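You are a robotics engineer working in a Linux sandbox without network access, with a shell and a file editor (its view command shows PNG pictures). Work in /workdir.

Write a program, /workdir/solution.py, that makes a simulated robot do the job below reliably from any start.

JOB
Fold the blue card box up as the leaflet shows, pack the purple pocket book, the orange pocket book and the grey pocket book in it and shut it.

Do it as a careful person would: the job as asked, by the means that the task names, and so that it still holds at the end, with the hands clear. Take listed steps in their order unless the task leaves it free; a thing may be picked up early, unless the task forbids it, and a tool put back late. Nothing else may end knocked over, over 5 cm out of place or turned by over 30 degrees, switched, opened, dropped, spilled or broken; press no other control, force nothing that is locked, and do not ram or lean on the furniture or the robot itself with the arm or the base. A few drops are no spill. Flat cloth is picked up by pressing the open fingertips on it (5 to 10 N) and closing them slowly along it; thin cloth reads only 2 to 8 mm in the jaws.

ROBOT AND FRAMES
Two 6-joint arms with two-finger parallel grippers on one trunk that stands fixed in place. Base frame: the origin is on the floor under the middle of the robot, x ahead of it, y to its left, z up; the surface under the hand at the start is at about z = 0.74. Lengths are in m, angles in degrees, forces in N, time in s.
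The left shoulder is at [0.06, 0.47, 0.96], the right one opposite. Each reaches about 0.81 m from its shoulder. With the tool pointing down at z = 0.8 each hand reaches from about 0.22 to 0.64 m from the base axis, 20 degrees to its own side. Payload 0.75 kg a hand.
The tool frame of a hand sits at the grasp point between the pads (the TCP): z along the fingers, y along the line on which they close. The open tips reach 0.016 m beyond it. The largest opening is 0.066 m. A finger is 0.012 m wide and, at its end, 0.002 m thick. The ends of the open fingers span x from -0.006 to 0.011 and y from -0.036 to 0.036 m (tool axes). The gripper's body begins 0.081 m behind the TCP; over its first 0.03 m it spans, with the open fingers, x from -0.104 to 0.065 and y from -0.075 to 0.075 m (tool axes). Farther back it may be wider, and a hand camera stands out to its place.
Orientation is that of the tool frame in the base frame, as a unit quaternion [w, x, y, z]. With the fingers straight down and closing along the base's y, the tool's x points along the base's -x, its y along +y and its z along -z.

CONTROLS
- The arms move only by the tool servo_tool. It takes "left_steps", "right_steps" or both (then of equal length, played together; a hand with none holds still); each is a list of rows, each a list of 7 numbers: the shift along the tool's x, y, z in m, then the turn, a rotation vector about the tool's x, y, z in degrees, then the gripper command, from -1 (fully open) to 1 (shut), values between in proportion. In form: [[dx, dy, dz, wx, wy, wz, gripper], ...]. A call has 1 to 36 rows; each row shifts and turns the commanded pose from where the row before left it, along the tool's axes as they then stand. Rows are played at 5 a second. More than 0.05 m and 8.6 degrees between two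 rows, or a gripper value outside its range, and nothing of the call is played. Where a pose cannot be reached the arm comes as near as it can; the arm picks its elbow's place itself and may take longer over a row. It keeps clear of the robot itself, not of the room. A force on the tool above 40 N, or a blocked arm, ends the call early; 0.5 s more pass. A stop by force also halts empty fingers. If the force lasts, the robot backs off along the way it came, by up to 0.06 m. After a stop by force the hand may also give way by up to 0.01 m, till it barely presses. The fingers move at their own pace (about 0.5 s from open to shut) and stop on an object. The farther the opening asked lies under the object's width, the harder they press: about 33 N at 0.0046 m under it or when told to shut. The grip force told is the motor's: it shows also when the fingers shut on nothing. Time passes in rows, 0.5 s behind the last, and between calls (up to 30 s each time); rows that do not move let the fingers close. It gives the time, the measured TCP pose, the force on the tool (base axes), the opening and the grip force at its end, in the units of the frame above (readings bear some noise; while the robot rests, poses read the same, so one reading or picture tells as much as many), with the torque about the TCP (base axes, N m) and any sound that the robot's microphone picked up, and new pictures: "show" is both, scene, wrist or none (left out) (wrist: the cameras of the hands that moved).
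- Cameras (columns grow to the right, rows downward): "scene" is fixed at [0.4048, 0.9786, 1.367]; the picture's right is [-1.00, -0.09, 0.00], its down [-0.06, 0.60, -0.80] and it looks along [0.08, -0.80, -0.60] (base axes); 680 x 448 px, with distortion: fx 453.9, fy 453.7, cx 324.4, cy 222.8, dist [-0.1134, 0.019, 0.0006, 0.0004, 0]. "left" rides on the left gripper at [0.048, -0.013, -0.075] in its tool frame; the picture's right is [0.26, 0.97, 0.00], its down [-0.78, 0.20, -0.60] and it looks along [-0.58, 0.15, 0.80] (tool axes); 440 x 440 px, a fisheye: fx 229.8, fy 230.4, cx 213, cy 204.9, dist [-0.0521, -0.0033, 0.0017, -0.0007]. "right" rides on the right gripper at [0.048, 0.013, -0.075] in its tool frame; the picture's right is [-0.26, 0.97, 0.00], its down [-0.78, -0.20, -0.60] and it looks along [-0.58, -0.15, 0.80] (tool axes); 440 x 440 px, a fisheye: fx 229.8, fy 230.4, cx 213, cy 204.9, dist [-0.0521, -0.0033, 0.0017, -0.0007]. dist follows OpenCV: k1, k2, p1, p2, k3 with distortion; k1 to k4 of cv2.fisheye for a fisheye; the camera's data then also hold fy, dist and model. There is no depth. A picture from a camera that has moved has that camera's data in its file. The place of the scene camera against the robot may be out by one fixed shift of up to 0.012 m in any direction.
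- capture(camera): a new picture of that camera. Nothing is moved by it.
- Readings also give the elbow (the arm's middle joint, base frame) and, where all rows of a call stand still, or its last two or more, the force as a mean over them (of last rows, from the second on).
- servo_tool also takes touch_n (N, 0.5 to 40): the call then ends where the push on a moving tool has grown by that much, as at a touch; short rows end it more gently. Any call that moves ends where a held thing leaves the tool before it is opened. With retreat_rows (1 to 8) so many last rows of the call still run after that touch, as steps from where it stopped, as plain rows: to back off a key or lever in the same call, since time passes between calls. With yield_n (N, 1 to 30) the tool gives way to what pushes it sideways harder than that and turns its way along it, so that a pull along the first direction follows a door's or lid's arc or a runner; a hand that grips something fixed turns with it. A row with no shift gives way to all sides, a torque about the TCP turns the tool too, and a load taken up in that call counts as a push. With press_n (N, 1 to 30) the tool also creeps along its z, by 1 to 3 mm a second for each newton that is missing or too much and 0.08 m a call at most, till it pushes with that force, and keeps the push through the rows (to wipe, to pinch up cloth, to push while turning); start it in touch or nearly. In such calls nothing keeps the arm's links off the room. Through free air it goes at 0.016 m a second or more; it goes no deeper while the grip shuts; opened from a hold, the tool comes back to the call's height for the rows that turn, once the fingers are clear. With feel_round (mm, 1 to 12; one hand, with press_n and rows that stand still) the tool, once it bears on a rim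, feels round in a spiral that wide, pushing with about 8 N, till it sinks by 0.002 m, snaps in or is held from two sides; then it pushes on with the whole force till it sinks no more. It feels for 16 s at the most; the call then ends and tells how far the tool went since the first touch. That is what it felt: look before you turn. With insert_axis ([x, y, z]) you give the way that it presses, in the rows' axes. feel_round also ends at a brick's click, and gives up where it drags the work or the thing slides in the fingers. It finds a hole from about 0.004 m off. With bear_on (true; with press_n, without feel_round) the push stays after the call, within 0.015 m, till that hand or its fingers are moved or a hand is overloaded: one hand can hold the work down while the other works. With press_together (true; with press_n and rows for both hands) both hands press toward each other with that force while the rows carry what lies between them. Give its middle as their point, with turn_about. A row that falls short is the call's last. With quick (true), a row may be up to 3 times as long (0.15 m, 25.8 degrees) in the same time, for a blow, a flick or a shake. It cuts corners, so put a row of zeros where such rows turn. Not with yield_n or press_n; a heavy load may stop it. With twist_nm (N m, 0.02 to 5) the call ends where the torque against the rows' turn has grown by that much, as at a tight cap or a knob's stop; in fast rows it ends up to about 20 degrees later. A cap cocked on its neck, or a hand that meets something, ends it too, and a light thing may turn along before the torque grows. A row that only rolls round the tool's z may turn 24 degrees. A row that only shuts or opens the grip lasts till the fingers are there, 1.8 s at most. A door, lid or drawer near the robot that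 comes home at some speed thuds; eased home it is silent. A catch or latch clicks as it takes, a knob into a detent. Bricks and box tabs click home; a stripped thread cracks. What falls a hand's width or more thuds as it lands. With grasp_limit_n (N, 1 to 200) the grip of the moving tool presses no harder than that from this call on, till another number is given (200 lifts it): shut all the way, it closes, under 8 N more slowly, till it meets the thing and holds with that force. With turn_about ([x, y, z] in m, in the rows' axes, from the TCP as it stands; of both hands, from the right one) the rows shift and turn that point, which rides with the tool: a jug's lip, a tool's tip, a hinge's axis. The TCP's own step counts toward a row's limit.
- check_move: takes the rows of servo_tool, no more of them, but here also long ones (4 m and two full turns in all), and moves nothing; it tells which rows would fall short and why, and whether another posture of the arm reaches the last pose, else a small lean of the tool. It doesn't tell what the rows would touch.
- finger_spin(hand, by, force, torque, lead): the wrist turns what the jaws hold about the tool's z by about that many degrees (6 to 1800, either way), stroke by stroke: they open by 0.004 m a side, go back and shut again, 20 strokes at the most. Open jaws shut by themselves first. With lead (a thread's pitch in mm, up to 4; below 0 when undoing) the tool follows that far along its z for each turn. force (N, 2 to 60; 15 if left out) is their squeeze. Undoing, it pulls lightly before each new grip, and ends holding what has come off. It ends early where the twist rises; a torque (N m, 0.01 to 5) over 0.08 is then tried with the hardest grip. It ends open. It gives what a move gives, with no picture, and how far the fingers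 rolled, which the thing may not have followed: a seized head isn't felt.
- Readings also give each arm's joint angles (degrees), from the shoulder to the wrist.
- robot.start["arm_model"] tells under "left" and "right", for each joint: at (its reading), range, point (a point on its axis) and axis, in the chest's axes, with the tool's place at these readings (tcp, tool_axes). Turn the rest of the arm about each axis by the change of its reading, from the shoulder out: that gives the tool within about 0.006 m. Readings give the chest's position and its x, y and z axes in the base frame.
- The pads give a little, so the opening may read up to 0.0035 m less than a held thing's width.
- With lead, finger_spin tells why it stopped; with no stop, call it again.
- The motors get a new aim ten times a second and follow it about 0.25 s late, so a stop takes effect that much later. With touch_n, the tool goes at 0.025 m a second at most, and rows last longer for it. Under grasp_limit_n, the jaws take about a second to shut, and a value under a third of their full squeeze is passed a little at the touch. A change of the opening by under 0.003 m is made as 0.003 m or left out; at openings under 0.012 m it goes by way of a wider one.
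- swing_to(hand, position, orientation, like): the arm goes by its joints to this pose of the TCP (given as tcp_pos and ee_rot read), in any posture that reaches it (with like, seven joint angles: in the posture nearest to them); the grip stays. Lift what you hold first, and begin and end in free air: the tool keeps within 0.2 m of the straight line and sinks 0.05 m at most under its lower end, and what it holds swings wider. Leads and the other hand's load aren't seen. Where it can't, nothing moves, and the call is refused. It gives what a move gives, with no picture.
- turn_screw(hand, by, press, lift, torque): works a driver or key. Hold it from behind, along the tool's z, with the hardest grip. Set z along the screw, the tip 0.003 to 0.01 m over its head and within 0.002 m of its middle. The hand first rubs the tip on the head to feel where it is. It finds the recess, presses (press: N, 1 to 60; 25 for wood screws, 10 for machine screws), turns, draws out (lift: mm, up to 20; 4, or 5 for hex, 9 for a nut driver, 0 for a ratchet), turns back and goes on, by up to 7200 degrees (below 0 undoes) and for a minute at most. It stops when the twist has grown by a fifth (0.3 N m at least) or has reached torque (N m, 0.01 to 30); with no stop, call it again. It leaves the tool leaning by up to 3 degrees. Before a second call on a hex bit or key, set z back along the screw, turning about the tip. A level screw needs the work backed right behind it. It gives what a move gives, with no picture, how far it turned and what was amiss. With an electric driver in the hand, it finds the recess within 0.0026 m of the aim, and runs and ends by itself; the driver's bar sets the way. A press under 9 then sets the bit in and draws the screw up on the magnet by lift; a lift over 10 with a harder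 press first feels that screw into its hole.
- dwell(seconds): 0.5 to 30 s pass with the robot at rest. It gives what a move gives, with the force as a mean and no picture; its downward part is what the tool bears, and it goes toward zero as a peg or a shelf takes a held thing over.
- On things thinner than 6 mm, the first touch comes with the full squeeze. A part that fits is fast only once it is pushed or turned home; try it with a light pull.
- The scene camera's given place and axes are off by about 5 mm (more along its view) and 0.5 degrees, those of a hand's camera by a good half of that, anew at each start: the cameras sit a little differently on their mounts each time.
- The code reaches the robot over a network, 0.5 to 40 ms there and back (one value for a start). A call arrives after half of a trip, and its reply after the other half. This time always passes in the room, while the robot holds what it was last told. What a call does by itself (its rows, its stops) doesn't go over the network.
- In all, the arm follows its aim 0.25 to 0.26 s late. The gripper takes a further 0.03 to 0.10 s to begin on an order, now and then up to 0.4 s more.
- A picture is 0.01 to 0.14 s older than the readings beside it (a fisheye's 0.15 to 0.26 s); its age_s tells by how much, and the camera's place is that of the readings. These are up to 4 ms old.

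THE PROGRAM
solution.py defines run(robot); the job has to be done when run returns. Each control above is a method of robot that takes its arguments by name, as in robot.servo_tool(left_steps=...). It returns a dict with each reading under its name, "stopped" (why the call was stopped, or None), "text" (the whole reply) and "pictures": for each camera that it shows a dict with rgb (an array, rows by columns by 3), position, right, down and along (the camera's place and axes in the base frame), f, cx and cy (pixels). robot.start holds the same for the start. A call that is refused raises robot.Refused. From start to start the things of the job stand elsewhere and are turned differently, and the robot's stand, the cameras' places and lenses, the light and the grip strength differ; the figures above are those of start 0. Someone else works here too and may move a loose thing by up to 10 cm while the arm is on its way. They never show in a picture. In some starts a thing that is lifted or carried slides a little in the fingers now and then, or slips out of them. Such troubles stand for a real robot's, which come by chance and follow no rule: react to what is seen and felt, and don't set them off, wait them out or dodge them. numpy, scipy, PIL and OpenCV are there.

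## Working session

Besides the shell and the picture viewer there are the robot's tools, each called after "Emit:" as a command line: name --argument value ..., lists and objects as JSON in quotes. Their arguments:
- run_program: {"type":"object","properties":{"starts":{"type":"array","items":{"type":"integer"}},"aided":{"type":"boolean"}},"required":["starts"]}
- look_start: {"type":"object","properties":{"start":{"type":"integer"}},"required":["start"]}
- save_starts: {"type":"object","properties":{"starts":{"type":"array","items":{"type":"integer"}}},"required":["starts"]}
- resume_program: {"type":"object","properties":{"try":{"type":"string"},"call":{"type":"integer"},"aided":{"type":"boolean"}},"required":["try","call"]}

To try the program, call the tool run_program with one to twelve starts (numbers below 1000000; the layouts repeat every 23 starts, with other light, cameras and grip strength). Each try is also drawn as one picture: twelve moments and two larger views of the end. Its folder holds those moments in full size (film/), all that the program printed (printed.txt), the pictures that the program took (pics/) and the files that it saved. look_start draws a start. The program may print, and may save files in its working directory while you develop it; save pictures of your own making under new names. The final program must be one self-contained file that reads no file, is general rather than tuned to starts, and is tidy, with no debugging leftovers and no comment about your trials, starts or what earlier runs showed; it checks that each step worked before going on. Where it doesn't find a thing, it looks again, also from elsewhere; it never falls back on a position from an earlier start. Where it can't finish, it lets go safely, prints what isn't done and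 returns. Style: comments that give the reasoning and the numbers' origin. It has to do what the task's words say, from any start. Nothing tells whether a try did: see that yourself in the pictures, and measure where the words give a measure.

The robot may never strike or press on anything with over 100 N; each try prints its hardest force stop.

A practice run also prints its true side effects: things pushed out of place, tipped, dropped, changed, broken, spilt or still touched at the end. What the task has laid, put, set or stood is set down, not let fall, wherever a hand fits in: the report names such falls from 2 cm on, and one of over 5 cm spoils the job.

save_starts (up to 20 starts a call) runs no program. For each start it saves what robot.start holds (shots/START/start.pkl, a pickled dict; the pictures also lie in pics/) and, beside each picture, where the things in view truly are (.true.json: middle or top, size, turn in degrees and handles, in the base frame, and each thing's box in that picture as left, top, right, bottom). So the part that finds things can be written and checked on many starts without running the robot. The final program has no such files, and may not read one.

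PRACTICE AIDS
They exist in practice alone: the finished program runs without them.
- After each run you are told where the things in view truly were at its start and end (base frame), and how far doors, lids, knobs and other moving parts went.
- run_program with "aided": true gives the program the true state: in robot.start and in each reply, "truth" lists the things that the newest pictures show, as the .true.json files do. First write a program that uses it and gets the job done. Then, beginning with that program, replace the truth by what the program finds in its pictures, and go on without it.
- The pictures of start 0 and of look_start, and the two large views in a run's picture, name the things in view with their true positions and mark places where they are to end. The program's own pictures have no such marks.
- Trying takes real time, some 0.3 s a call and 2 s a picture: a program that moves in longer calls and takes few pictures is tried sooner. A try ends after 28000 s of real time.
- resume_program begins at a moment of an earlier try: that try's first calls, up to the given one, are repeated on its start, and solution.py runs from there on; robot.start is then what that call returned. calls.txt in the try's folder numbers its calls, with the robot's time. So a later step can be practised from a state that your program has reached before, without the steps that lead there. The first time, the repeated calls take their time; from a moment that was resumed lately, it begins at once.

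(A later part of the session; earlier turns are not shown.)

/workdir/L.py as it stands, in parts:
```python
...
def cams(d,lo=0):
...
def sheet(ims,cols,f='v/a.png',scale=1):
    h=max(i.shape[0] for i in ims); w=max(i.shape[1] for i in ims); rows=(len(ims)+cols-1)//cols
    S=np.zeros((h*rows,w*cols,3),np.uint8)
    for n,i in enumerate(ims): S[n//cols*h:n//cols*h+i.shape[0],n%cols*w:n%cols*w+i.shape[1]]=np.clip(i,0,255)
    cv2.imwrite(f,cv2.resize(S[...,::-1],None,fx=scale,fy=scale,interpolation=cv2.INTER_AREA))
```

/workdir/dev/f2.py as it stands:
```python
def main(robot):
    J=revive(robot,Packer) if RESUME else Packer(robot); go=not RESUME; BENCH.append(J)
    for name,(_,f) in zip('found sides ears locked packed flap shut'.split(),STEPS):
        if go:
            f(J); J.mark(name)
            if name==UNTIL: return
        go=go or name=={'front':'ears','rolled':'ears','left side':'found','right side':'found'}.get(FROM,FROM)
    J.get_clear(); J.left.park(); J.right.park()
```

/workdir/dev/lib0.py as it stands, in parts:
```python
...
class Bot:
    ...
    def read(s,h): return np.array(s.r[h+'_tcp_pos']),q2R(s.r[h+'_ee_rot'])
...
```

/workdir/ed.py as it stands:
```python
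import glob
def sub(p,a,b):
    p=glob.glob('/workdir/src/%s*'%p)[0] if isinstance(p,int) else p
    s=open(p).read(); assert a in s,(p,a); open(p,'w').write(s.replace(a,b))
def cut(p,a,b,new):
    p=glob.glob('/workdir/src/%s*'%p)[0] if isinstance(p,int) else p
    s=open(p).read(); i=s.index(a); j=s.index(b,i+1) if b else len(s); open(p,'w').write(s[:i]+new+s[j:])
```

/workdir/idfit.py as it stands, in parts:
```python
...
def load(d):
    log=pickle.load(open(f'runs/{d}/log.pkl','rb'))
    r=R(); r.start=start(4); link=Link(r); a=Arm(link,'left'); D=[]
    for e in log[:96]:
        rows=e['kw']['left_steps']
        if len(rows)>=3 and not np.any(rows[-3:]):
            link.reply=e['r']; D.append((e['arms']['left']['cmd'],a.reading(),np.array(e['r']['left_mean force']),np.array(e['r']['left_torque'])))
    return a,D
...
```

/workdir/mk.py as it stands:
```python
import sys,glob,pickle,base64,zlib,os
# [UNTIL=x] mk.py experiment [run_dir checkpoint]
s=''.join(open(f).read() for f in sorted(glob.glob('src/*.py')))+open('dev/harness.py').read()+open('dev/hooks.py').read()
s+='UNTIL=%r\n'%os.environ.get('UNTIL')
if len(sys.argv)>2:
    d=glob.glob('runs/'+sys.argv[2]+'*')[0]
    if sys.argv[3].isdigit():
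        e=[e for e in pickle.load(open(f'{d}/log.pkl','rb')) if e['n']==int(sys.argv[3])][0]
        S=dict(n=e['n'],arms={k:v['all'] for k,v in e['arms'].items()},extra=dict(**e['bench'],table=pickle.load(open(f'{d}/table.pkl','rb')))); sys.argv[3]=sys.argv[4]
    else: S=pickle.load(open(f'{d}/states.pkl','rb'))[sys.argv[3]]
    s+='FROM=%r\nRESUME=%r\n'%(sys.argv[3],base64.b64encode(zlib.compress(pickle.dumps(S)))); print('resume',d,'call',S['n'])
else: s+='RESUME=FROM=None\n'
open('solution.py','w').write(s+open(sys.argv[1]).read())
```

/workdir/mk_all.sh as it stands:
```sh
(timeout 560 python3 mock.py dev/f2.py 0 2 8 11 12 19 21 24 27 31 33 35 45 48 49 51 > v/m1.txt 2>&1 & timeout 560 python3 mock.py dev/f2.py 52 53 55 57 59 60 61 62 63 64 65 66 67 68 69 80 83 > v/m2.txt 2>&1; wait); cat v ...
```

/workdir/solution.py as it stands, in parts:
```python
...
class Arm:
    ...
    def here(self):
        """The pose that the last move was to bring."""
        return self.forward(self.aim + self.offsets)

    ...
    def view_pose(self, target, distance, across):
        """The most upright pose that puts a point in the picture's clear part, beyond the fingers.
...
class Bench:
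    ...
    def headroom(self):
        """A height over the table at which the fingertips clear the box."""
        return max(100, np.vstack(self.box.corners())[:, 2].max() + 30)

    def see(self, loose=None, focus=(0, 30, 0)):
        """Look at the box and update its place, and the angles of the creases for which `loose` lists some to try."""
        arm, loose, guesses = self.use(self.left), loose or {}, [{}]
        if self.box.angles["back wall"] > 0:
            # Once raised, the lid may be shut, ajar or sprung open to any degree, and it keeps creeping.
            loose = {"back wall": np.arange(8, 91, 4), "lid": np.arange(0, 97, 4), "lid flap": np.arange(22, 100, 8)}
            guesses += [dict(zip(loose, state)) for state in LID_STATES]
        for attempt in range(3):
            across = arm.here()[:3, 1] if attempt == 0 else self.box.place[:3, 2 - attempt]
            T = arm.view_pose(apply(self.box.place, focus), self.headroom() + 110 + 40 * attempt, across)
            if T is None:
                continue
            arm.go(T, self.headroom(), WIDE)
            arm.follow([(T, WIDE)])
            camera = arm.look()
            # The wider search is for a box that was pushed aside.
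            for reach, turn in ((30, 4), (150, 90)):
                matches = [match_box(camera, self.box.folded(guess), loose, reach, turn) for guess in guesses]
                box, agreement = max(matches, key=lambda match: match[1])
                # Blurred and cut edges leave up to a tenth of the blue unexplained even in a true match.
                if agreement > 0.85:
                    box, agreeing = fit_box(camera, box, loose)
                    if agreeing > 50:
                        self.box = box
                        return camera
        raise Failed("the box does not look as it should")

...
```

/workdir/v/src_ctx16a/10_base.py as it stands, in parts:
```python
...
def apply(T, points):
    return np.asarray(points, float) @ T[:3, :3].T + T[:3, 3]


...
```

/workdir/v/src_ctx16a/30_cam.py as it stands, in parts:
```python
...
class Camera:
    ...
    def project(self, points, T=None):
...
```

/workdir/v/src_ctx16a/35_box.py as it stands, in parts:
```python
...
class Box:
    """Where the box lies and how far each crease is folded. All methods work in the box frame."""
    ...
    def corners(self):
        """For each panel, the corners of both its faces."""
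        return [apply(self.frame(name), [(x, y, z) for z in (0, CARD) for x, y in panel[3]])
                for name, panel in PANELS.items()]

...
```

```bash
cd /workdir; grep -n -B8 -A8 "fl-43" runs/102_start95/out.txt | cut -c1-220
```

```text
179-#900 met -0.3 tips [-26.7  -0.9   4.7] [39.1 -1.  -1.5] open 66.1 0.1 F [ 9. -6. -3.] LS=91 RS=90.6 LBE=87.1 RBE=88.8 WT=92.7 IW=86.4 LW=91.2 RW=92.7 | box [0.357, 0.261, 0.741] -66 tilt 0
180-#909 lid flap -1.4 o=65.7 O=61.9 tips [-33.6   2.7   0.6] [24.1  3.6 22.1] open 61.6 7.2 F [11. -6. 21.] LS=91 RS=90.6 LBE=87.1 RBE=88.8 WT=92.7 IW=86.4 FL=38.1 LW=91.1 RW=92.7 | box [0.35, 0.258, 0.741] -65 tilt 0
181-#910 lid flap top 45 d=27 O=51.3 tips [-32.2   2.    1.6] [-3.6  1.7 28.9] open 39.5 0.0 F [ 2. -1. 17.] LS=91 RS=90.6 LBE=87.1 RBE=88.8 WT=92.7 IW=86.4 FL=16.4 LW=91.1 RW=92.7 | box [0.352, 0.258, 0.741] -65 tilt 0
182-#917 see 0.93 162 err [-0.9 -3.8] 0.7 lbe+3 wt-3 iw+4 fl-8 lw-2 LS=91 RS=90.6 LBE=87.1 RBE=88.8 WT=92.7 IW=86.4 FL=16.4 LW=91.1 RW=92.7 | box [0.352, 0.258, 0.741] -65 tilt 0
183-#928 over 0.4
184-#928 met -0.3 tips [-26.8   0.7   4.2] [39.1  0.6 -1.5] open 66.1 0.1 F [ 9. -6. -2.] LS=91 RS=90.6 LBE=87.1 RBE=88.8 WT=92.7 IW=86.4 FL=16.4 LW=91.1 RW=92.7 | box [0.35, 0.258, 0.741] -65 tilt 0
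185-#936 lid flap -1.7 o=61.9 O=58.6 tips [-27.7   4.4   0.8] [23.5  5.5 19.9] open 54.7 0.1 F [12. -7. 20.] LS=91 RS=90.6 LBE=87.1 RBE=88.8 WT=92.7 IW=86.4 FL=53.2 LW=91.1 RW=92.7 | box [0.34, 0.254, 0.741] -64 tilt 0
186-#937 lid flap top 45 d=23 O=50.0 tips [-24.1   4.    2.3] [ 5.2  4.3 30.6] open 40.7 6.1 F [ 6. -1. 17.] LS=91 RS=90.6 LBE=87.1 RBE=88.8 WT=92.7 IW=86.4 FL=88.7 LW=91.1 RW=92.7 | box [0.34, 0.254, 0.741] -64 tilt 0
187:#944 see 0.93 55 err [  0.3 -18.8] 0.8 lbe+3 wt-3 iw+4 fl-43 lw-2 LS=91 RS=90.6 LBE=87.1 RBE=88.8 WT=92.8 IW=86.4 FL=43 LW=91.1 RW=92.7 | box [0.34, 0.253, 0.741] -64 tilt 0
188-#944 slide [352.89 244.99] -63
189-#957 see 0.93 108 err [-5.6  7.4] 1.0 lbe+3 wt-5 iw+6 LS=91 RS=90.6 LFE=89.6 RFE=89.6 LBE=87 RBE=88.7 FW=89.4 WT=94.8 IW=84.3 | box [0.358, 0.245, 0.741] -64 tilt 0
190-#967 over 0.6
191-#967 met -0.7 tips [-26.7  -0.6   4.6] [39.1 -0.4 -1.6] open 66.1 0.0 F [ 8. -7. -3.] LS=91 RS=90.6 LBE=87 RBE=88.7 WT=94.8 IW=84.3 FL=42.8 LW=91.1 RW=92.7 | box [0.358, 0.245, 0.741] -64 tilt 0
192-#975 lid flap -1.7 o=56.6 O=54.0 tips [-24.4   2.9   0.7] [26.1  3.9 19.7] open 54.0 0.0 F [11. -8. 20.] LS=91 RS=90.6 LBE=87 RBE=88.7 WT=94.8 IW=84.3 FL=52.9 LW=91.1 RW=92.7 | box [0.351, 0.243, 0.741] -63 tilt 0
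193-#976 lid flap top 45 d=17 O=47.7 tips [-20.5   2.9   2.2] [ 8.3  3.  30.3] open 40.3 4.7 F [ 5. -2. 16.] LS=91 RS=90.6 LBE=87 RBE=88.7 WT=94.8 IW=84.3 FL=87.8 LW=91.1 RW=92.7 | box [0.351, 0.243, 0.741] -63 tilt 0
194-#983 see 0.94 168 err [-1.9 -4.3] 1.0 lbe+3 wt-5 iw+6 lw-2 LS=91 RS=90.6 LBE=87 RBE=88.7 WT=94.8 IW=84.3 FL=45.1 LW=91.1 RW=92.7 | box [0.351, 0.243, 0.741] -63 tilt 0
195-#990 lid flap top 20 d=32 O=38.2 tips [-33.1   2.8   0.9] [ 6.1  3.4 15.2] open 41.8 0.0 F [ 9. -7. 16.] LS=91 RS=90.6 LBE=87 RBE=88.7 WT=94.8 IW=84.3 FL=83.6 LW=91.1 RW=92.7 | box [0.346, 0.241, 0.741] -62 tilt 0
```

```bash
cd /workdir; cat src/35_box.py; cat > cv1.py <<'E'
exec(open('L.py').read()); import sys
d='runs/'+sys.argv[1]; LOG=pickle.load(open(d+'/log.pkl','rb')); ims=[]
for c in cams(d,min(map(int,sys.argv[2:]))-1):
    if str(c.n) in sys.argv[2:]:
        box=Box(**[e for e in LOG if e['n']==c.n+1][0]['bench']['box'])
        im=np.ascontiguousarray(c.raw.astype(np.uint8))
        for k in box.corners():
            cv2.polylines(im,[c.project(apply(box.place,k)).astype(np.int32)],True,(255,0,0),1)
        ims.append(im)
sheet(ims,2,scale=1.5)
E
python3 cv1.py 102_start95 917 944 957 983
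```

```text
# ------------------------------------------------------------------------------- the box's model

def mirrored(half):
    return half + [(-x, y) for x, y in half[::-1]]


# Each panel of the flat blank: the panel it hangs on, the way out from its crease, the crease's
# distance from the box's middle, and its outline. All were measured in hand camera pictures.
PANELS = {
    "base": (None, None, 0, mirrored([(106.5, -64), (106.5, 64)])),
    "front wall": ("base", -Y, 64, mirrored([(106.2, -112.1), (106.2, -64)])),
    "wall top": ("front wall", -Y, 112.1, mirrored([(104.2, -118.9), (106.2, -112.1)])),
    "inner wall": ("wall top", -Y, 118.9, mirrored([(101, -165.3), (104.2, -118.9)])),
    "back wall": ("base", Y, 64, mirrored([(106.2, 64), (106.2, 112.1)])),
    "lid": ("back wall", Y, 112.1, mirrored([(102.2, 112.1), (102.2, 230)])),
    "lid flap": ("lid", Y, 230, mirrored([(96.3, 230), (86.3, 269.1)])),
}
for hand, sign in (("left", -1), ("right", 1)):
    for part, parent, outward, crease, outline in (
            ("side", "base", sign * X, 106.5, [(106.5, -60.8), (154.8, -60.8), (154.8, 60.8), (106.5, 60.8)]),
            ("front ear", hand + " side", -Y, 60.8,
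             [(109.8, -120.7), (143.5, -120.7), (153, -100), (153, -60.8), (109.8, -60.8)]),
            ("back ear", hand + " side", Y, 60.8,
             [(110, 60.8), (152.8, 60.8), (152.8, 95.3), (143.2, 116), (110, 116)]),
            ("lid wing", "lid", sign * X, 102, [(102, 117.5), (115, 122.4), (126.7, 134.7), (137.2, 151.8),
                                                (142, 164.5), (142, 207.8), (102, 222.8)])):
        PANELS[hand + " " + part] = (parent, outward, crease, [(sign * x, y) for x, y in outline[::sign]])
SIDES = ("left side", "right side")
WALL_MIDDLE = -60.7    # y of the middle of the double front wall, once it is rolled


def depth(name):
    """From a panel's crease to its far edge."""
    _, outward, crease, outline = PANELS[name]
    return (np.array(outline) @ outward[:2]).max() - crease


class Box:
    """Where the box lies and how far each crease is folded. All methods work in the box frame."""

    def __init__(self, place, angles=None):
        self.place = place
        self.angles = {**dict.fromkeys(PANELS, 0.0), **(angles or {})}

    def folded(self, angles):
        """A copy with some creases at other angles."""
        return Box(self.place, {**self.angles, **angles})

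    def frame(self, name):
        """Takes a panel's points from the flat blank to where they now are."""
        parent, outward, crease, _ = PANELS[name]
        if parent is None:
            return np.eye(4)
        fold = rot(vec(outward[1], -outward[0], 0) * self.angles[name])
        return self.frame(parent) @ about(outward * crease + Z * CARD / 2, fold)

    def crease(self, name):
        """A frame on a crease: x out along the unfolded panel, z out of the card's inner face.

        On a wing it lies opposite the straight part of the wing's edge."""
        parent, outward, crease, _ = PANELS[name]
        R = np.column_stack([outward, np.cross(Z, outward), Z])
        return self.frame(parent) @ pose(R, outward * crease + Z * CARD / 2 + Y * 186 * name.endswith("wing"))

    def edge(self, name):
        """A point on a panel's far edge."""
        _, outward, crease, _ = PANELS[name]
        return apply(self.frame(name), outward * (crease + depth(name)) + Z * CARD / 2)

    def lid_angle(self):
        """0 with the lid flat on the table, 180 with the box shut."""
        return self.angles["back wall"] + self.angles["lid"]

    def corners(self):
        """For each panel, the corners of both its faces."""
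        return [apply(self.frame(name), [(x, y, z) for z in (0, CARD) for x, y in panel[3]])
                for name, panel in PANELS.items()]

    def rim(self):
        """Points along all the panels' edges."""
        return np.vstack([apply(self.frame(name), RIMS[name][0, ::4]) for name in PANELS] + self.corners())
```

View /workdir/v/a.png

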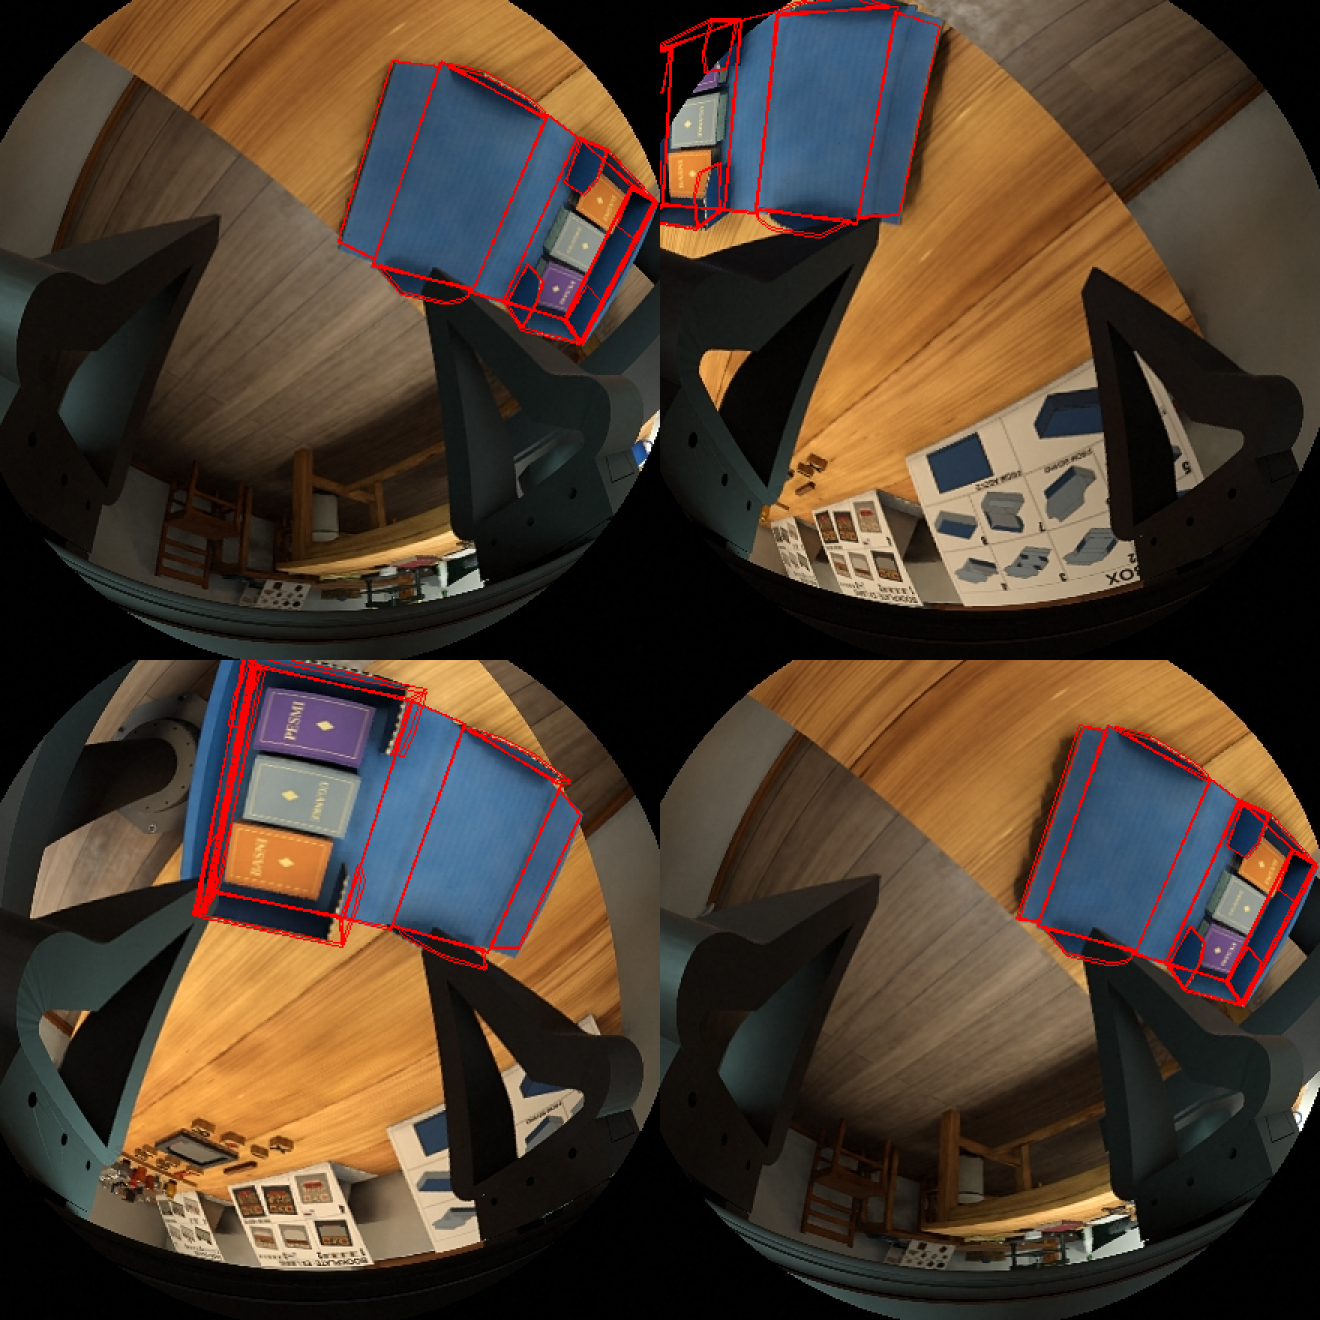

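```bash
cd /workdir; cat > ag.py <<'E'
import glob,re,numpy as np
rows=[]
for f in sorted(glob.glob('runs/08[5-9]*/out.txt')+glob.glob('runs/09*/out.txt')+glob.glob('runs/1*/out.txt')):
    for l in open(f):
        m=re.match(r'#(\d+) see ([\d.]+) (\d+) err \[\s*([-\d.]+)\s+([-\d.]+)\s*\] ([-\d.]+)(.*?)(LS=|RS=|\|)',l)
        if m and int(m[3])>0: rows.append((f[5:-8],int(m[1]),float(m[2]),int(m[3]),np.hypot(float(m[4]),float(m[5])),m[7]))
a=np.array([r[3] for r in rows]); e=np.array([r[4] for r in rows])
print(len(rows))
for lo,hi in ((0,50),(50,70),(70,90),(90,110),(110,130),(130,160),(160,200),(200,999)):
    k=(a>lo)&(a<=hi)
    if k.any(): print(lo,hi,k.sum(),np.percentile(e[k],[50,90,100]).round(1))
for r in rows:
    if r[4]>8.5 or r[3]<=80: print(r[:4],round(r[4],1),r[5])
E
python3 ag.py | head -70
```

```text
2258
50 70 23 [ 3.8  6.7 18.8]
70 90 30 [3.5 7.6 7.8]
90 110 87 [2.9 6.2 9.3]
110 130 137 [3.6 6.9 9. ]
130 160 502 [3.5 7.1 9.8]
160 200 1016 [3.5 7.4 9.4]
200 999 463 [3.5 7.7 9.5]
('085_start11', 350, 0.99, 61) 5.1  rfe+2 
('085_start11', 363, 0.99, 65) 6.3  rfe+2 wt+2 
('085_start11', 378, 0.99, 66) 6.8  rfe+2 wt+3 
('085_start19', 69, 0.99, 151) 9.8  ls+6 
('085_start19', 84, 0.99, 145) 9.8  ls+2 
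('085_start19', 101, 0.99, 143) 9.8   
('085_start19', 117, 0.98, 144) 9.6  lfe+10 lbe+10 
('085_start19', 135, 0.98, 222) 8.6  lfe+6 lbe+6 
('085_start19', 348, 0.99, 172) 8.7  ls-3 lfe+5 lbe+2 
('085_start19', 351, 0.99, 215) 9.5  lfe-2 
('085_start19', 400, 0.99, 196) 8.7  lfe+3 wt-2 
('085_start19', 489, 0.99, 218) 8.8  lfe+3 fw+3 wt-2 
('085_start19', 952, 0.99, 130) 9.0  lbe-2 wt-5 iw+6 fl-3 
('086_start11', 420, 0.99, 67) 3.3  rfe+3 
('086_start11', 433, 0.99, 71) 4.2  rfe+3 wt+2 
('086_start11', 446, 0.99, 76) 4.3  rfe+3 
('086_start19', 74, 0.99, 162) 9.0  ls+11  
('086_start19', 99, 0.99, 164) 9.0  ls+11  
('086_start19', 111, 0.99, 173) 8.6  ls+9  
('086_start19', 144, 0.99, 174) 8.8  ls+3 
('086_start19', 157, 0.99, 170) 9.3  ls+2 
('086_start19', 186, 1.0, 155) 8.6   
('086_start19', 202, 0.99, 175) 9.1  lfe+4 lbe+4 
('086_start19', 522, 0.99, 198) 8.8  lfe+2 
('086_start19', 1078, 0.95, 70) 10.5  fl-7 
('091_start51', 462, 1.0, 60) 2.1  rfe+3 wt-8 
('091_start51', 479, 0.99, 59) 2.6  rfe+3 wt-7 
('091_start51', 505, 0.99, 61) 2.6  rfe+3 wt-3 
('092_start57', 447, 0.99, 51) 3.8  rfe+3 
('092_start57', 470, 0.99, 54) 3.8  rfe+3 
('092_start57', 490, 0.99, 61) 3.6  rfe+3 
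('092_start57', 507, 0.99, 68) 3.3  rfe+4 
('092_start57', 519, 0.99, 71) 3.7  rfe+4 
('092_start65', 379, 0.99, 208) 9.0  lfe+3 rfe+4 
('092_start66', 283, 0.99, 71) 3.4  wt-2 
('092_start66', 304, 0.99, 67) 3.3  wt-2 
('092_start66', 316, 0.99, 75) 3.1   
('093_start49', 320, 0.98, 71) 7.8  lfe+2 lbe+3 wt-2 
('093_start49', 333, 0.98, 74) 7.7  lfe+2 lbe+3 
('093_start49', 848, 0.97, 216) 8.7  lbe+3 wt-4 iw+4 
('093_start57', 457, 0.99, 63) 3.9   
('093_start57', 478, 0.99, 65) 3.9   
('093_start57', 492, 0.99, 64) 4.1   
('093_start67', 1291, 0.98, 71) 1.0  lbe-2 rbe-4 wt-5 iw+5 bw-2 fl+2 
('093_start69', 302, 0.99, 74) 3.5  wt-2 
('097_start80', 452, 0.99, 63) 4.7  rfe+3 
('097_start80', 473, 0.99, 69) 4.5  rfe+3 
('097_start80', 485, 0.99, 68) 4.6  rfe+3 
('102_start113', 364, 0.99, 51) 3.5  lfe+2 
('102_start113', 381, 0.99, 64) 3.2  lfe+2 
('102_start113', 891, 0.98, 59) 3.1  wt-5 fl-2 
('102_start118', 261, 0.99, 205) 8.6  lfe+2 rfe-18 lbe+2 rbe-18 
('102_start118', 300, 0.99, 197) 9.2  lfe+2 rfe+5 lbe+2 
('102_start118', 303, 0.99, 209) 8.6  lbe+2 
('102_start118', 331, 0.99, 178) 8.6  lbe+2 
('102_start118', 334, 0.99, 186) 8.5  lfe+2 
('102_start118', 372, 0.99, 200) 9.2   
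('102_start118', 399, 0.99, 190) 8.6  lfe+2 
('102_start118', 422, 0.99, 194) 8.8  lfe+2 
('102_start118', 446, 0.99, 190) 8.6  lfe+2 
('102_start118', 467, 0.99, 195) 9.2  lfe+2 
('102_start118', 493, 0.99, 192) 9.4  lfe+2 
```

```bash
cd /workdir; cat > /tmp/e.py <<'E'
from ed import *
sub(60,"""        for attempt in range(3):
            across = arm.here()[:3, 1] if attempt == 0 else self.box.place[:3, 2 - attempt]
            T = arm.view_pose(apply(self.box.place, focus), self.headroom() + 110 + 40 * attempt, across)
""","""        # From beyond the flap the camera has to be higher, or the front wall would be out of the picture.
        distance = self.headroom() + max(110, 0.6 * focus[1])
        for attempt in range(3):
            across = arm.here()[:3, 1] if attempt == 0 else self.box.place[:3, 2 - attempt]
            T = arm.view_pose(apply(self.box.place, focus), distance + 40 * attempt, across)
""")
E
PYTHONPATH=. python3 /tmp/e.py; sh mk_all.sh; grep -c . v/mock.txt; grep -i -E "FAILED|Traceback|Error" v/mock.txt | cut -c1-200; python3 mk.py dev/f2.py; wc -l solution.py
```

```text
33
2444 solution.py
```

Emit:
run_program --starts '[107,95,119,120]' --aided true

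```text
start 107: the program ran to its end; ended at 1729 s after 996 calls; force stops 0; side effects: none; picture: runs/103_start107/film.png
truly, at the start (base frame, m): blue card box middle [0.377, 0.317, 0.741], turned -68.0 degrees; purple pocket book middle [0.536, -0.058, 0.748], turned -52.0 degrees; blue card box inside top [0.378, 0.318, 0.743], turned -68.0 degrees; orange pocket book middle [0.344, -0.131, 0.748], turned -32.0 degrees; grey pocket book middle [0.377, 0.072, 0.748], turned -61.0 degrees; letter i block middle [0.295, -0.025, 0.752], turned -82.0 degrees; blue card box front wall middle [0.295, 0.284, 0.741], turned to -0.0 degrees (shut 90.0, open 0.0); blue card box wall top middle [0.269, 0.274, 0.741], turned to -0.0 degrees (shut 90.0, open 0.0); blue card box inner wall middle [0.244, 0.264, 0.741], turned to -0.0 degrees (shut 90.0, open 0.0); blue card box left side middle [0.328, 0.439, 0.741], turned to 0.0 degrees (shut 90.0, open 0.0); blue card box back wall middle [0.459, 0.35, 0.741], turned to -0.0 degrees (shut 90.0, open 0.0); blue card box left front ear middle [0.245, 0.405, 0.741], turned to -0.0 degrees (shut 90.0, open 0.0); blue card box right side middle [0.425, 0.196, 0.741], turned to 0.0 degrees (shut 90.0, open 0.0); blue card box right front ear middle [0.342, 0.163, 0.741], turned to -0.0 degrees (shut 90.0, open 0.0); blue card box left back ear middle [0.41, 0.471, 0.741], turned to 0.0 degrees (shut 90.0, open 0.0); blue card box right back ear middle [0.507, 0.228, 0.741], turned to 0.0 degrees (shut 90.0, open 0.0)
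truly, at the end (base frame, m): blue card box inside top [0.337, 0.223, 0.743], turned -72.0 degrees; blue card box left lid wing middle [0.308, 0.32, 0.771], turned to 91.7 degrees (shut 90.0, open 0.0); blue card box left side middle [0.302, 0.324, 0.766], turned to 90.4 degrees (shut 90.0, open 0.0); blue card box lid middle [0.342, 0.225, 0.789], turned to 93.0 degrees (shut 90.0, open 0.0); blue card box wall top middle [0.277, 0.204, 0.789], turned to 93.4 degrees (shut 90.0, open 0.0); blue card box back wall middle [0.397, 0.243, 0.766], turned to 87.4 degrees (shut 90.0, open 0.0); blue card box lid flap middle [0.285, 0.206, 0.769], turned to 86.3 degrees (shut 90.0, open 0.0); blue card box inner wall middle [0.281, 0.205, 0.766], turned to 86.0 degrees (shut 90.0, open 0.0); blue card box front wall middle [0.274, 0.203, 0.766], turned to 89.4 degrees (shut 90.0, open 0.0); blue card box right lid wing middle [0.372, 0.127, 0.771], turned to 89.0 degrees (shut 90.0, open 0.0); iron type frame middle [0.592, -0.328, 0.75], turned -91.0 degrees; blue card box right side middle [0.369, 0.122, 0.766], turned to 90.3 degrees (shut 90.0, open 0.0)
truly, parts that move: blue card box front wall turns from 90 (shut) to 0 (open) degrees: -0 at the start, -0.1 to 90.6 on the way, 89.4 at the end; blue card box wall top turns from 90 (shut) to 0 (open) degrees: -0 at the start, -0 to 137.2 on the way, 93.4 at the end; blue card box inner wall turns from 90 (shut) to 0 (open) degrees: -0 at the start, -1.4 to 109.8 on the way, 86 at the end; blue card box left side turns from 90 (shut) to 0 (open) degrees: 0 at the start, 0 to 158 on the way, 90.4 at the end; blue card box back wall turns from 90 (shut) to 0 (open) degrees: -0 at the start, -0.6 to 90.5 on the way,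 87.4 at the end; blue card box left front ear turns from 90 (shut) to 0 (open) degrees: -0 at the start, -69.5 to 150.6 on the way, 89.6 at the end; blue card box right side turns from 90 (shut) to 0 (open) degrees: 0 at the start, 0 to 158 on the way, 90.3 at the end; blue card box right front ear turns from 90 (shut) to 0 (open) degrees: -0 at the start, -69.1 to 150.9 on the way, 89.6 at the end

start 95: the program ran to its end; ended at 1056 s after 599 calls; force stops 0; side effects: none; picture: runs/103_start95/film.png
truly, at the start (base frame, m): blue card box middle [0.443, 0.251, 0.741], turned -75.0 degrees; purple pocket book middle [0.375, 0.045, 0.748], turned 65.0 degrees; blue card box inside top [0.445, 0.251, 0.743], turned -75.0 degrees; orange pocket book middle [0.491, 0.015, 0.748], turned 159.0 degrees; grey pocket book middle [0.587, -0.202, 0.748], turned 128.0 degrees; letter i block middle [0.343, -0.133, 0.752], turned -86.0 degrees; blue card box front wall middle [0.358, 0.227, 0.741], turned to -0.0 degrees (shut 90.0, open 0.0); blue card box wall top middle [0.332, 0.22, 0.741], turned to -0.0 degrees (shut 90.0, open 0.0); blue card box inner wall middle [0.306, 0.213, 0.741], turned to -0.0 degrees (shut 90.0, open 0.0); blue card box left front ear middle [0.322, 0.353, 0.741], turned to -0.0 degrees (shut 90.0, open 0.0); blue card box right front ear middle [0.391, 0.101, 0.741], turned to -0.0 degrees (shut 90.0, open 0.0); blue card box left side middle [0.409, 0.377, 0.741], turned to 0.0 degrees (shut 90.0, open 0.0); blue card box right side middle [0.478, 0.125, 0.741], turned to 0.0 degrees (shut 90.0, open 0.0); blue card box back wall middle [0.528, 0.274, 0.741], turned to -0.0 degrees (shut 90.0, open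 0.0); blue card box left back ear middle [0.493, 0.4, 0.741], turned to 0.0 degrees (shut 90.0, open 0.0); blue card box right back ear middle [0.562, 0.148, 0.741], turned to 0.0 degrees (shut 90.0, open 0.0)
truly, at the end (base frame, m): blue card box middle [0.45, 0.182, 0.742], turned -107.0 degrees; purple pocket book middle [0.373, 0.033, 0.748], turned 70.0 degrees; blue card box inside top [0.451, 0.181, 0.743], turned -107.0 degrees; orange pocket book middle [0.363, -0.06, 0.748], turned 180.0 degrees; grey pocket book middle [0.587, -0.202, 0.748], turned 128.0 degrees; blue card box wall top middle [0.391, 0.2, 0.789], turned to 92.0 degrees (shut 90.0, open 0.0); blue card box inner wall middle [0.395, 0.199, 0.766], turned to 87.1 degrees (shut 90.0, open 0.0); blue card box front wall middle [0.388, 0.201, 0.766], turned to 89.4 degrees (shut 90.0, open 0.0); blue card box left back ear middle [0.532, 0.239, 0.765], turned to 86.7 degrees (shut 90.0, open 0.0); blue card box right back ear middle [0.486, 0.088, 0.765], turned to 87.4 degrees (shut 90.0, open 0.0); blue card box left side middle [0.481, 0.283, 0.766], turned to 91.5 degrees (shut 90.0, open 0.0); blue card box right side middle [0.418, 0.081, 0.766], turned to 91.6 degrees (shut 90.0, open 0.0); blue card box back wall middle [0.534, 0.156, 0.742], turned to -0.2 degrees (shut 90.0, open 0.0); blue card box lid middle [0.613, 0.131, 0.742], turned to 0.4 degrees (shut 90.0, open 0.0); blue card box left lid wing middle [0.651, 0.245, 0.742], turned to 0.3 degrees (shut 90.0, open 0.0); blue card box right lid wing middle [0.581, 0.016, 0.742], turned to 0.4 degrees (shut 90.0, open 0.0)
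truly, parts that move: blue card box front wall turns from 90 (shut) to 0 (open) degrees: -0 at the start, -1 to 89.9 on the way, 89.4 at the end; blue card box wall top turns from 90 (shut) to 0 (open) degrees: -0 at the start, -0 to 141.8 on the way, 92 at the end; blue card box inner wall turns from 90 (shut) to 0 (open) degrees: -0 at the start, -1.1 to 108.9 on the way, 87.1 at the end; blue card box left front ear turns from 90 (shut) to 0 (open) degrees: -0 at the start, -68.1 to 149.5 on the way, 89.6 at the end; blue card box right front ear turns from 90 (shut) to 0 (open) degrees: -0 at the start, -72.2 to 151.3 on the way, 89.6 at the end; blue card box left side turns from 90 (shut) to 0 (open) degrees: 0 at the start, 0 to 157.6 on the way, 91.5 at the end; blue card box right side turns from 90 (shut) to 0 (open) degrees: 0 at the start, 0 to 159 on the way, 91.6 at the end; blue card box back wall turns from 90 (shut) to 0 (open) degrees: -0 at the start, -0.6 to 1.2 on the way, -0.2 at the end
EXC

start 119: the program ran to its end; ended at 2124 s after 1232 calls; force stops 0; side effects: none; picture: runs/103_start119/film.png
truly, at the start (base frame, m): blue card box middle [0.367, 0.157, 0.741], turned -74.0 degrees; purple pocket book middle [0.413, -0.101, 0.748], turned 72.0 degrees; blue card box inside top [0.369, 0.157, 0.743], turned -74.0 degrees; orange pocket book middle [0.335, -0.221, 0.748], turned 152.0 degrees; grey pocket book middle [0.337, -0.456, 0.748], turned 105.0 degrees; blue card box front wall middle [0.283, 0.132, 0.741], turned to -0.0 degrees (shut 90.0, open 0.0); blue card box wall top middle [0.256, 0.124, 0.741], turned to -0.0 degrees (shut 90.0, open 0.0); letter i block middle [0.245, -0.217, 0.752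], turned -88.0 degrees; blue card box inner wall middle [0.231, 0.117, 0.741], turned to -0.0 degrees (shut 90.0, open 0.0); blue card box right side middle [0.404, 0.031, 0.741], turned to 0.0 degrees (shut 90.0, open 0.0); blue card box right front ear middle [0.318, 0.006, 0.741], turned to -0.0 degrees (shut 90.0, open 0.0); blue card box back wall middle [0.452, 0.182, 0.741], turned to -0.0 degrees (shut 90.0, open 0.0); blue card box right back ear middle [0.488, 0.056, 0.741], turned to 0.0 degrees (shut 90.0, open 0.0); blue card box left side middle [0.33, 0.282, 0.741], turned to 0.0 degrees (shut 90.0, open 0.0); blue card box left front ear middle [0.244, 0.257, 0.741], turned to -0.0 degrees (shut 90.0, open 0.0); letter r block middle [0.466, -0.393, 0.752], turned -95.0 degrees
truly, at the end (base frame, m): blue card box inside top [0.34, 0.204, 0.743], turned -76.0 degrees; blue card box left lid wing middle [0.318, 0.304, 0.769], turned to 89.2 degrees (shut 90.0, open 0.0); blue card box left side middle [0.312, 0.306, 0.766], turned to 90.7 degrees (shut 90.0, open 0.0); letter r block middle [0.466, -0.393, 0.752], turned -95.0 degrees; blue card box lid middle [0.345, 0.205, 0.787], turned to 95.0 degrees (shut 90.0, open 0.0); blue card box wall top middle [0.279, 0.189, 0.789], turned to 94.9 degrees (shut 90.0, open 0.0); iron type frame middle [0.509, -0.549, 0.75], turned -97.0 degrees; letter i block middle [0.245, -0.217, 0.752], turned -88.0 degrees; blue card box back wall middle [0.401, 0.219, 0.766], turned to 87.5 degrees (shut 90.0, open 0.0); blue card box lid flap middle [0.287, 0.191, 0.764], turned to 84.6 degrees (shut 90.0, open 0.0); blue card box inner wall middle [0.282, 0.19, 0.765], turned to 84.2 degrees (shut 90.0, open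 0.0); blue card box front wall middle [0.275, 0.188, 0.766], turned to 89.4 degrees (shut 90.0, open 0.0); star block middle [0.536, -0.401, 0.752], turned -94.0 degrees; letter i block middle [0.605, -0.409, 0.752], turned -95.0 degrees
truly, parts that move: blue card box front wall turns from 90 (shut) to 0 (open) degrees: -0 at the start, -0.1 to 90.4 on the way, 89.4 at the end; blue card box wall top turns from 90 (shut) to 0 (open) degrees: -0 at the start, -0 to 139.5 on the way, 94.9 at the end; blue card box inner wall turns from 90 (shut) to 0 (open) degrees: -0 at the start, -1.2 to 108.8 on the way, 84.2 at the end; blue card box right side turns from 90 (shut) to 0 (open) degrees: 0 at the start, 0 to 158.9 on the way, 89.8 at the end; blue card box right front ear turns from 90 (shut) to 0 (open) degrees: -0 at the start, -71.1 to 151.6 on the way, 89.6 at the end; blue card box back wall turns from 90 (shut) to 0 (open) degrees: -0 at the start, -0.7 to 90.5 on the way, 87.5 at the end; blue card box right back ear turns from 90 (shut) to 0 (open) degrees: 0 at the start, -71.1 to 150.6 on the way, 89.4 at the end; blue card box left side turns from 90 (shut) to 0 (open) degrees: 0 at the start, -0.1 to 156.5 on the way, 90.7 at the end

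start 120: the program ran to its end; ended at 2031 s after 1203 calls; force stops 0; side effects: none; picture: runs/103_start120/film.png
truly, at the start (base frame, m): blue card box middle [0.381, 0.414, 0.741], turned -109.0 degrees; purple pocket book middle [0.481, 0.163, 0.748], turned -104.0 degrees; blue card box inside top [0.383, 0.413, 0.743], turned -109.0 degrees; orange pocket book middle [0.403, 0.043, 0.748], turned 153.0 degrees; grey pocket book middle [0.42, -0.129, 0.748], turned 119.0 degrees; letter i block middle [0.304, -0.028, 0.752], turned -76.0 degrees; blue card box right side middle [0.338, 0.29, 0.741], turned to 0.0 degrees (shut 90.0, open 0.0); blue card box right front ear middle [0.253, 0.319, 0.741], turned to -0.0 degrees (shut 90.0, open 0.0); blue card box front wall middle [0.297, 0.442, 0.741], turned to -0.0 degrees (shut 90.0, open 0.0); blue card box wall top middle [0.272, 0.451, 0.741], turned to -0.0 degrees (shut 90.0, open 0.0); blue card box right back ear middle [0.421, 0.262, 0.741], turned to 0.0 degrees (shut 90.0, open 0.0); blue card box inner wall middle [0.246, 0.46, 0.741], turned to -0.0 degrees (shut 90.0, open 0.0); blue card box back wall middle [0.464, 0.385, 0.741], turned to -0.0 degrees (shut 90.0, open 0.0); letter r block middle [0.556, -0.157, 0.752], turned -84.0 degrees; blue card box right lid wing middle [0.507, 0.244, 0.741], turned to 0.0 degrees (shut 90.0, open 0.0); blue card box left side middle [0.423, 0.537, 0.741], turned to 0.0 degrees (shut 90.0, open 0.0)
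truly, at the end (base frame, m): blue card box middle [0.332, 0.207, 0.742], turned -74.0 degrees; blue card box inside top [0.334, 0.207, 0.743], turned -74.0 degrees; blue card box left lid wing middle [0.308, 0.306, 0.772], turned to 89.6 degrees (shut 90.0, open 0.0); blue card box left side middle [0.303, 0.309, 0.766], turned to 90.5 degrees (shut 90.0, open 0.0); blue card box lid middle [0.339, 0.209, 0.79], turned to 92.0 degrees (shut 90.0, open 0.0); blue card box wall top middle [0.273, 0.191, 0.789], turned to 94.9 degrees (shut 90.0, open 0.0); blue card box back wall middle [0.395, 0.225, 0.766], turned to 87.3 degrees (shut 90.0, open 0.0); blue card box lid flap middle [0.281, 0.193, 0.771], turned to 87.5 degrees (shut 90.0, open 0.0); blue card box inner wall middle [0.277, 0.192, 0.765], turned to 84.2 degrees (shut 90.0, open 0.0); blue card box front wall middle [0.27, 0.19, 0.766], turned to 89.4 degrees (shut 90.0, open 0.0)
truly, parts that move: blue card box right side turns from 90 (shut) to 0 (open) degrees: 0 at the start, 0 to 154.6 on the way, 90.7 at the end; blue card box right front ear turns from 90 (shut) to 0 (open) degrees: -0 at the start, -57.9 to 152.1 on the way, 89.6 at the end; blue card box front wall turns from 90 (shut) to 0 (open) degrees: -0 at the start, -0.4 to 90.2 on the way, 89.4 at the end; blue card box wall top turns from 90 (shut) to 0 (open) degrees: -0 at the start, -0 to 141.5 on the way, 94.9 at the end; blue card box right back ear turns from 90 (shut) to 0 (open) degrees: 0 at the start, -57.8 to 151.6 on the way, 89.4 at the end; blue card box inner wall turns from 90 (shut) to 0 (open) degrees: -0 at the start, -1.2 to 109.5 on the way, 84.2 at the end; blue card box back wall turns from 90 (shut) to 0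 (open) degrees: -0 at the start, -0.6 to 90.5 on the way, 87.3 at the end; blue card box right lid wing turns from 90 (shut) to 0 (open) degrees: 0 at the start, 0 to 154.8 on the way, 88.4 at the end
```

```bash
cd /workdir; tail -45 runs/103_start95/out.txt | cut -c1-200
```

```text
#491 front wall top 45 d=16 O=56.3 tips [23.1 -0.7 40.6] [-15.6  -0.7   1.9] open 54.7 7.7 F [10. -8. 21.] LS=90.8 RS=91.9 LFE=88.3 RFE=88.7 LBE=86.9 RBE=87.6 FW=58.6 WT=91 IW=1.5 | box [0.464, 0.284,
#499 see 0.99 208 err [-7.4 -5.5] 0.7 lfe+3 rfe+3 fw+2 LS=90.8 RS=91.9 LFE=87.3 RFE=88.3 LBE=86.9 RBE=87.6 FW=30.1 WT=84.7 IW=1.5 | box [0.466, 0.285, 0.742] -63 tilt 0
#510 front wall top 45 d=5 O=39.9 tips [23.8  1.3 28.9] [-2.2  1.7  2.3] open 37.2 5.4 F [ 6. -5. 18.] LS=90.6 RS=91.9 LFE=89.1 RFE=89.3 LBE=86.8 RBE=87.5 FW=78.3 WT=84.6 IW=1.5 | box [0.467, 0.285, 0
#518 see 0.99 200 err [-7.4 -5.7] 0.7 lfe+3 rfe+3 LS=90.6 RS=91.9 LFE=87.3 RFE=88.3 LBE=86.8 RBE=87.5 FW=42 WT=84.5 IW=1.4 | box [0.47, 0.286, 0.742] -63 tilt 0
#527 front wall top 35 d=5 O=35.1 tips [22.1 -0.8 18.4] [-1.9 -0.8  1.6] open 29.3 0.1 F [ 7. -7. 18.] LS=90.4 RS=91.9 LFE=89.4 RFE=89.5 LBE=86.8 RBE=87.5 FW=86.1 WT=82.4 IW=1.3 | box [0.468, 0.286, 0
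#528 closed g=95 end=26.7 tips [20.7 -0.6 17.5] [-1.7 -0.6  1.7] open 27.4 2.4 F [ 9. -9. 22.] LS=90.4 RS=91.9 LFE=89.5 RFE=89.6 LBE=86.8 RBE=87.5 FW=88.4 WT=76.5 IW=1.3 | box [0.468, 0.286, 0.741] -6
#536 see 0.99 197 err [-7.1 -5.6] 0.8 lfe+2 rfe+2 LS=90.4 RS=91.9 LFE=87.6 RFE=88.6 LBE=86.8 RBE=87.5 FW=50.7 WT=73.7 IW=1.3 | box [0.472, 0.287, 0.742] -63 tilt 0
#536 checkpoint front
#536 slide [443.58 182.96] -107
#548 see 0.99 189 err [-1.2 -6.9] 0.7 rfe+2 LS=91.9 RS=91.9 LFE=88.6 RFE=88.5 LBE=86.8 RBE=87.5 FW=50.4 WT=73.7 IW=1.3 | box [0.452, 0.18, 0.742] -107 tilt 0
#556 hold tips [89.7 23.5 47.6] [89.7 23.5 47.6] open 0.0 24.5 F [ 6. -2. 21.] RS=92 LFE=88.6 RFE=88.6 LBE=86.8 RBE=87.5 FW=50.4 WT=73.7 IW=1.3 | box [0.451, 0.18, 0.741] -107 tilt 0
#562 push tips [ 35.6 -65.7  39.2] [35.9  0.4 39.2] open 66.1 0.6 F [ -5. -11.   4.] LS=91.9 RS=92 LFE=89.6 RFE=89.6 LBE=86.8 RBE=87.5 FW=89 WT=73.7 IW=1.2 | box [0.452, 0.18, 0.741] -107 tilt 0
#563 lean tips [ 35.9 -64.5  37.3] [ 35.2 -15.3  81.4] open 66.1 1.1 F [-0. -4.  3.] LS=91.9 RS=92 LFE=89.6 RFE=89.6 LBE=86.8 RBE=87.5 FW=89.1 WT=73 IW=1.2 | box [0.452, 0.18, 0.741] -107 tilt 0
#564 over tips [ 34.  -63.3  38.5] [ 33.9 -23.8  74.8] open 53.6 0.3 F [-0. -2.  3.] LS=91.9 RS=91.7 LFE=89.6 RFE=89.6 LBE=86.8 RBE=87.5 FW=88.5 WT=72.5 IW=1.2 | box [0.454, 0.18, 0.741] -108 tilt 0
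#565 wrap tips [ 32.6 -64.6  38.2] [ 33.1 -18.8  60.4] open 50.9 1.0 F [-3. -6.  2.] LS=91.9 RS=91.7 LFE=89.5 RFE=89.5 LBE=86.8 RBE=87.5 FW=86.3 WT=80.5 IW=1.2 | box [0.455, 0.18, 0.742] -108 tilt 0
#566 wrap tips [ 33.5 -64.3  37. ] [ 33.5 -16.7  41.8] open 47.9 0.0 F [-2. -7.  3.] LS=91.5 RS=91.6 LFE=89.5 RFE=89.5 LBE=86.8 RBE=87.5 FW=87.5 WT=97.8 IW=5.8 | box [0.455, 0.18, 0.741] -108 tilt 0
#567 wrap tips [ 33.8 -63.7  25.4] [ 33.8 -21.5  25.3] open 42.2 1.3 F [-2. -3.  9.] LS=91.5 RS=91.6 LFE=89.6 RFE=89.6 LBE=86.8 RBE=87.5 FW=88 WT=98.7 IW=28.2 | box [0.455, 0.18, 0.741] -108 tilt 0
#568 wrap tips [ 34.3 -62.9   5.2] [ 34.4 -33.6   5.2] open 29.3 2.2 F [-0.  1.  1.] LS=91.6 RS=91.6 LFE=89.6 RFE=89.6 LBE=86.8 RBE=87.5 FW=88.6 WT=98.4 IW=56.1 | box [0.455, 0.18, 0.741] -108 tilt 0
#570 shut tips [ 34.1 -60.9   6. ] [ 34.1 -42.3   5.1] open 18.6 26.5 F [ 2.  5. -5.] LS=91.5 RS=91.6 LFE=89.6 RFE=89.6 LBE=86.8 RBE=87.5 FW=88.7 WT=79.1 IW=88.4 BW=0.9 | box [0.456, 0.18, 0.742] -108
#571 shut tips [ 34.6 -62.1   6.1] [ 34.5 -53.7   6.1] open 8.4 27.5 F [ 3.  5. -5.] LS=91.5 RS=91.6 LFE=89.6 RFE=89.6 LBE=86.7 RBE=87.4 FW=89.9 WT=71.3 IW=108.9 | box [0.455, 0.18, 0.744] -108 tilt 1
#572 ease tips [ 34.1 -65.1   4.5] [ 34.1 -56.7   4.6] open 8.4 27.3 F [ 3.  7. -3.] LS=91.5 RS=91.6 LFE=89.6 RFE=89.6 LBE=86.7 RBE=87.4 FW=89.9 WT=72.1 IW=108.1 BW=-0.5 | box [0.452, 0.182, 0.743] -1
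#573 ease tips [ 33.9 -66.1   4.6] [ 33.9 -57.7   4.6] open 8.4 19.8 F [ 2.  5. -3.] LS=91.5 RS=91.6 LFE=89.6 RFE=89.6 LBE=86.7 RBE=87.4 FW=89.9 WT=72.8 IW=107.4 BW=-0.5 | box [0.451, 0.183, 0.743] -1
#574 ease tips [ 34.3 -66.5   4.5] [ 34.4 -57.8   4.5] open 8.7 13.4 F [ 1.  2. -3.] LS=91.5 RS=91.6 LFE=89.6 RFE=89.6 LBE=86.7 RBE=87.4 FW=89.8 WT=73.6 IW=106.6 BW=-0.5 | box [0.451, 0.182, 0.743] -1
#575 ease tips [ 34.8 -66.1   4.5] [ 34.8 -57.4   4.6] open 8.7 10.3 F [ 2.  5. -3.] LS=91.5 RS=91.6 LFE=89.6 RFE=89.6 LBE=86.7 RBE=87.4 FW=89.8 WT=75.1 IW=105.2 BW=-0.5 | box [0.451, 0.182, 0.743] -1
#576 SOUND heard: click, click
#576 ease tips [ 35.1 -66.3   4.5] [ 35.1 -57.6   4.6] open 8.7 6.8 F [ 2.  4. -4.] LS=91.5 RS=91.6 LFE=89.6 RFE=89.6 LBE=86.7 RBE=87.4 FW=89.6 WT=80.2 IW=100.2 | box [0.451, 0.181, 0.742] -107 tilt 0
#586 see 0.99 193 err [-1.9 -7.1] 0.6 rs-2 rbe+2 wt-9 iw+8 LS=91.5 RS=91.6 LFE=89.6 RFE=89.6 LBE=86.7 RBE=87.4 FW=89.5 WT=80.7 IW=98.3 | box [0.451, 0.181, 0.742] -107 tilt 0
#586 checkpoint rolled
#594 ridge tips [ 32.6 -57.4  50. ] [-33.1 -57.5  50. ] open 65.7 0.0 F [-0.  1. 21.] LS=91.5 RS=91.6 LFE=89.6 RFE=89.6 LBE=86.7 RBE=87.4 FW=89.4 WT=92 IW=87.1 | box [0.451, 0.181, 0.742] -107 tilt 1
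#599 see 0.99 184 err [-0.9 -6.2] 0.8 rs-2 rbe+2 fw-2 wt-2 iw+3 LS=91.5 RS=91.6 LFE=89.6 RFE=89.6 LBE=86.7 RBE=87.4 FW=89.4 WT=92 IW=87.1 | box [0.45, 0.182, 0.742] -107 tilt 0
#599 checkpoint locked
#599 Traceback (most recent call last):
  File "solution.py", line 2383, in run
    try: main(robot)
         ~~~~^^^^^^^
  File "solution.py", line 2441, in main
    f(J); J.mark(name)
    ~^^^
  File "solution.py", line 2165, in pack
    self.reach(lambda w: [self.across(w, point + 45 * Z) for point in points], suits=self.leaves_room)
    ~~~~~~~~~~^^^^^^^^^^^^^^^^^^^^^^^^^^^^^^^^^^^^^^^^^^^^^^^^^^^^^^^^^^^^^^^^^^^^^^^^^^^^^^^^^^^^^^^^
  File "solution.py", line 1574, in reach
    raise Failed("the box cannot be brought within reach")
<run_path>.Failed: the box cannot be brought within reach
```

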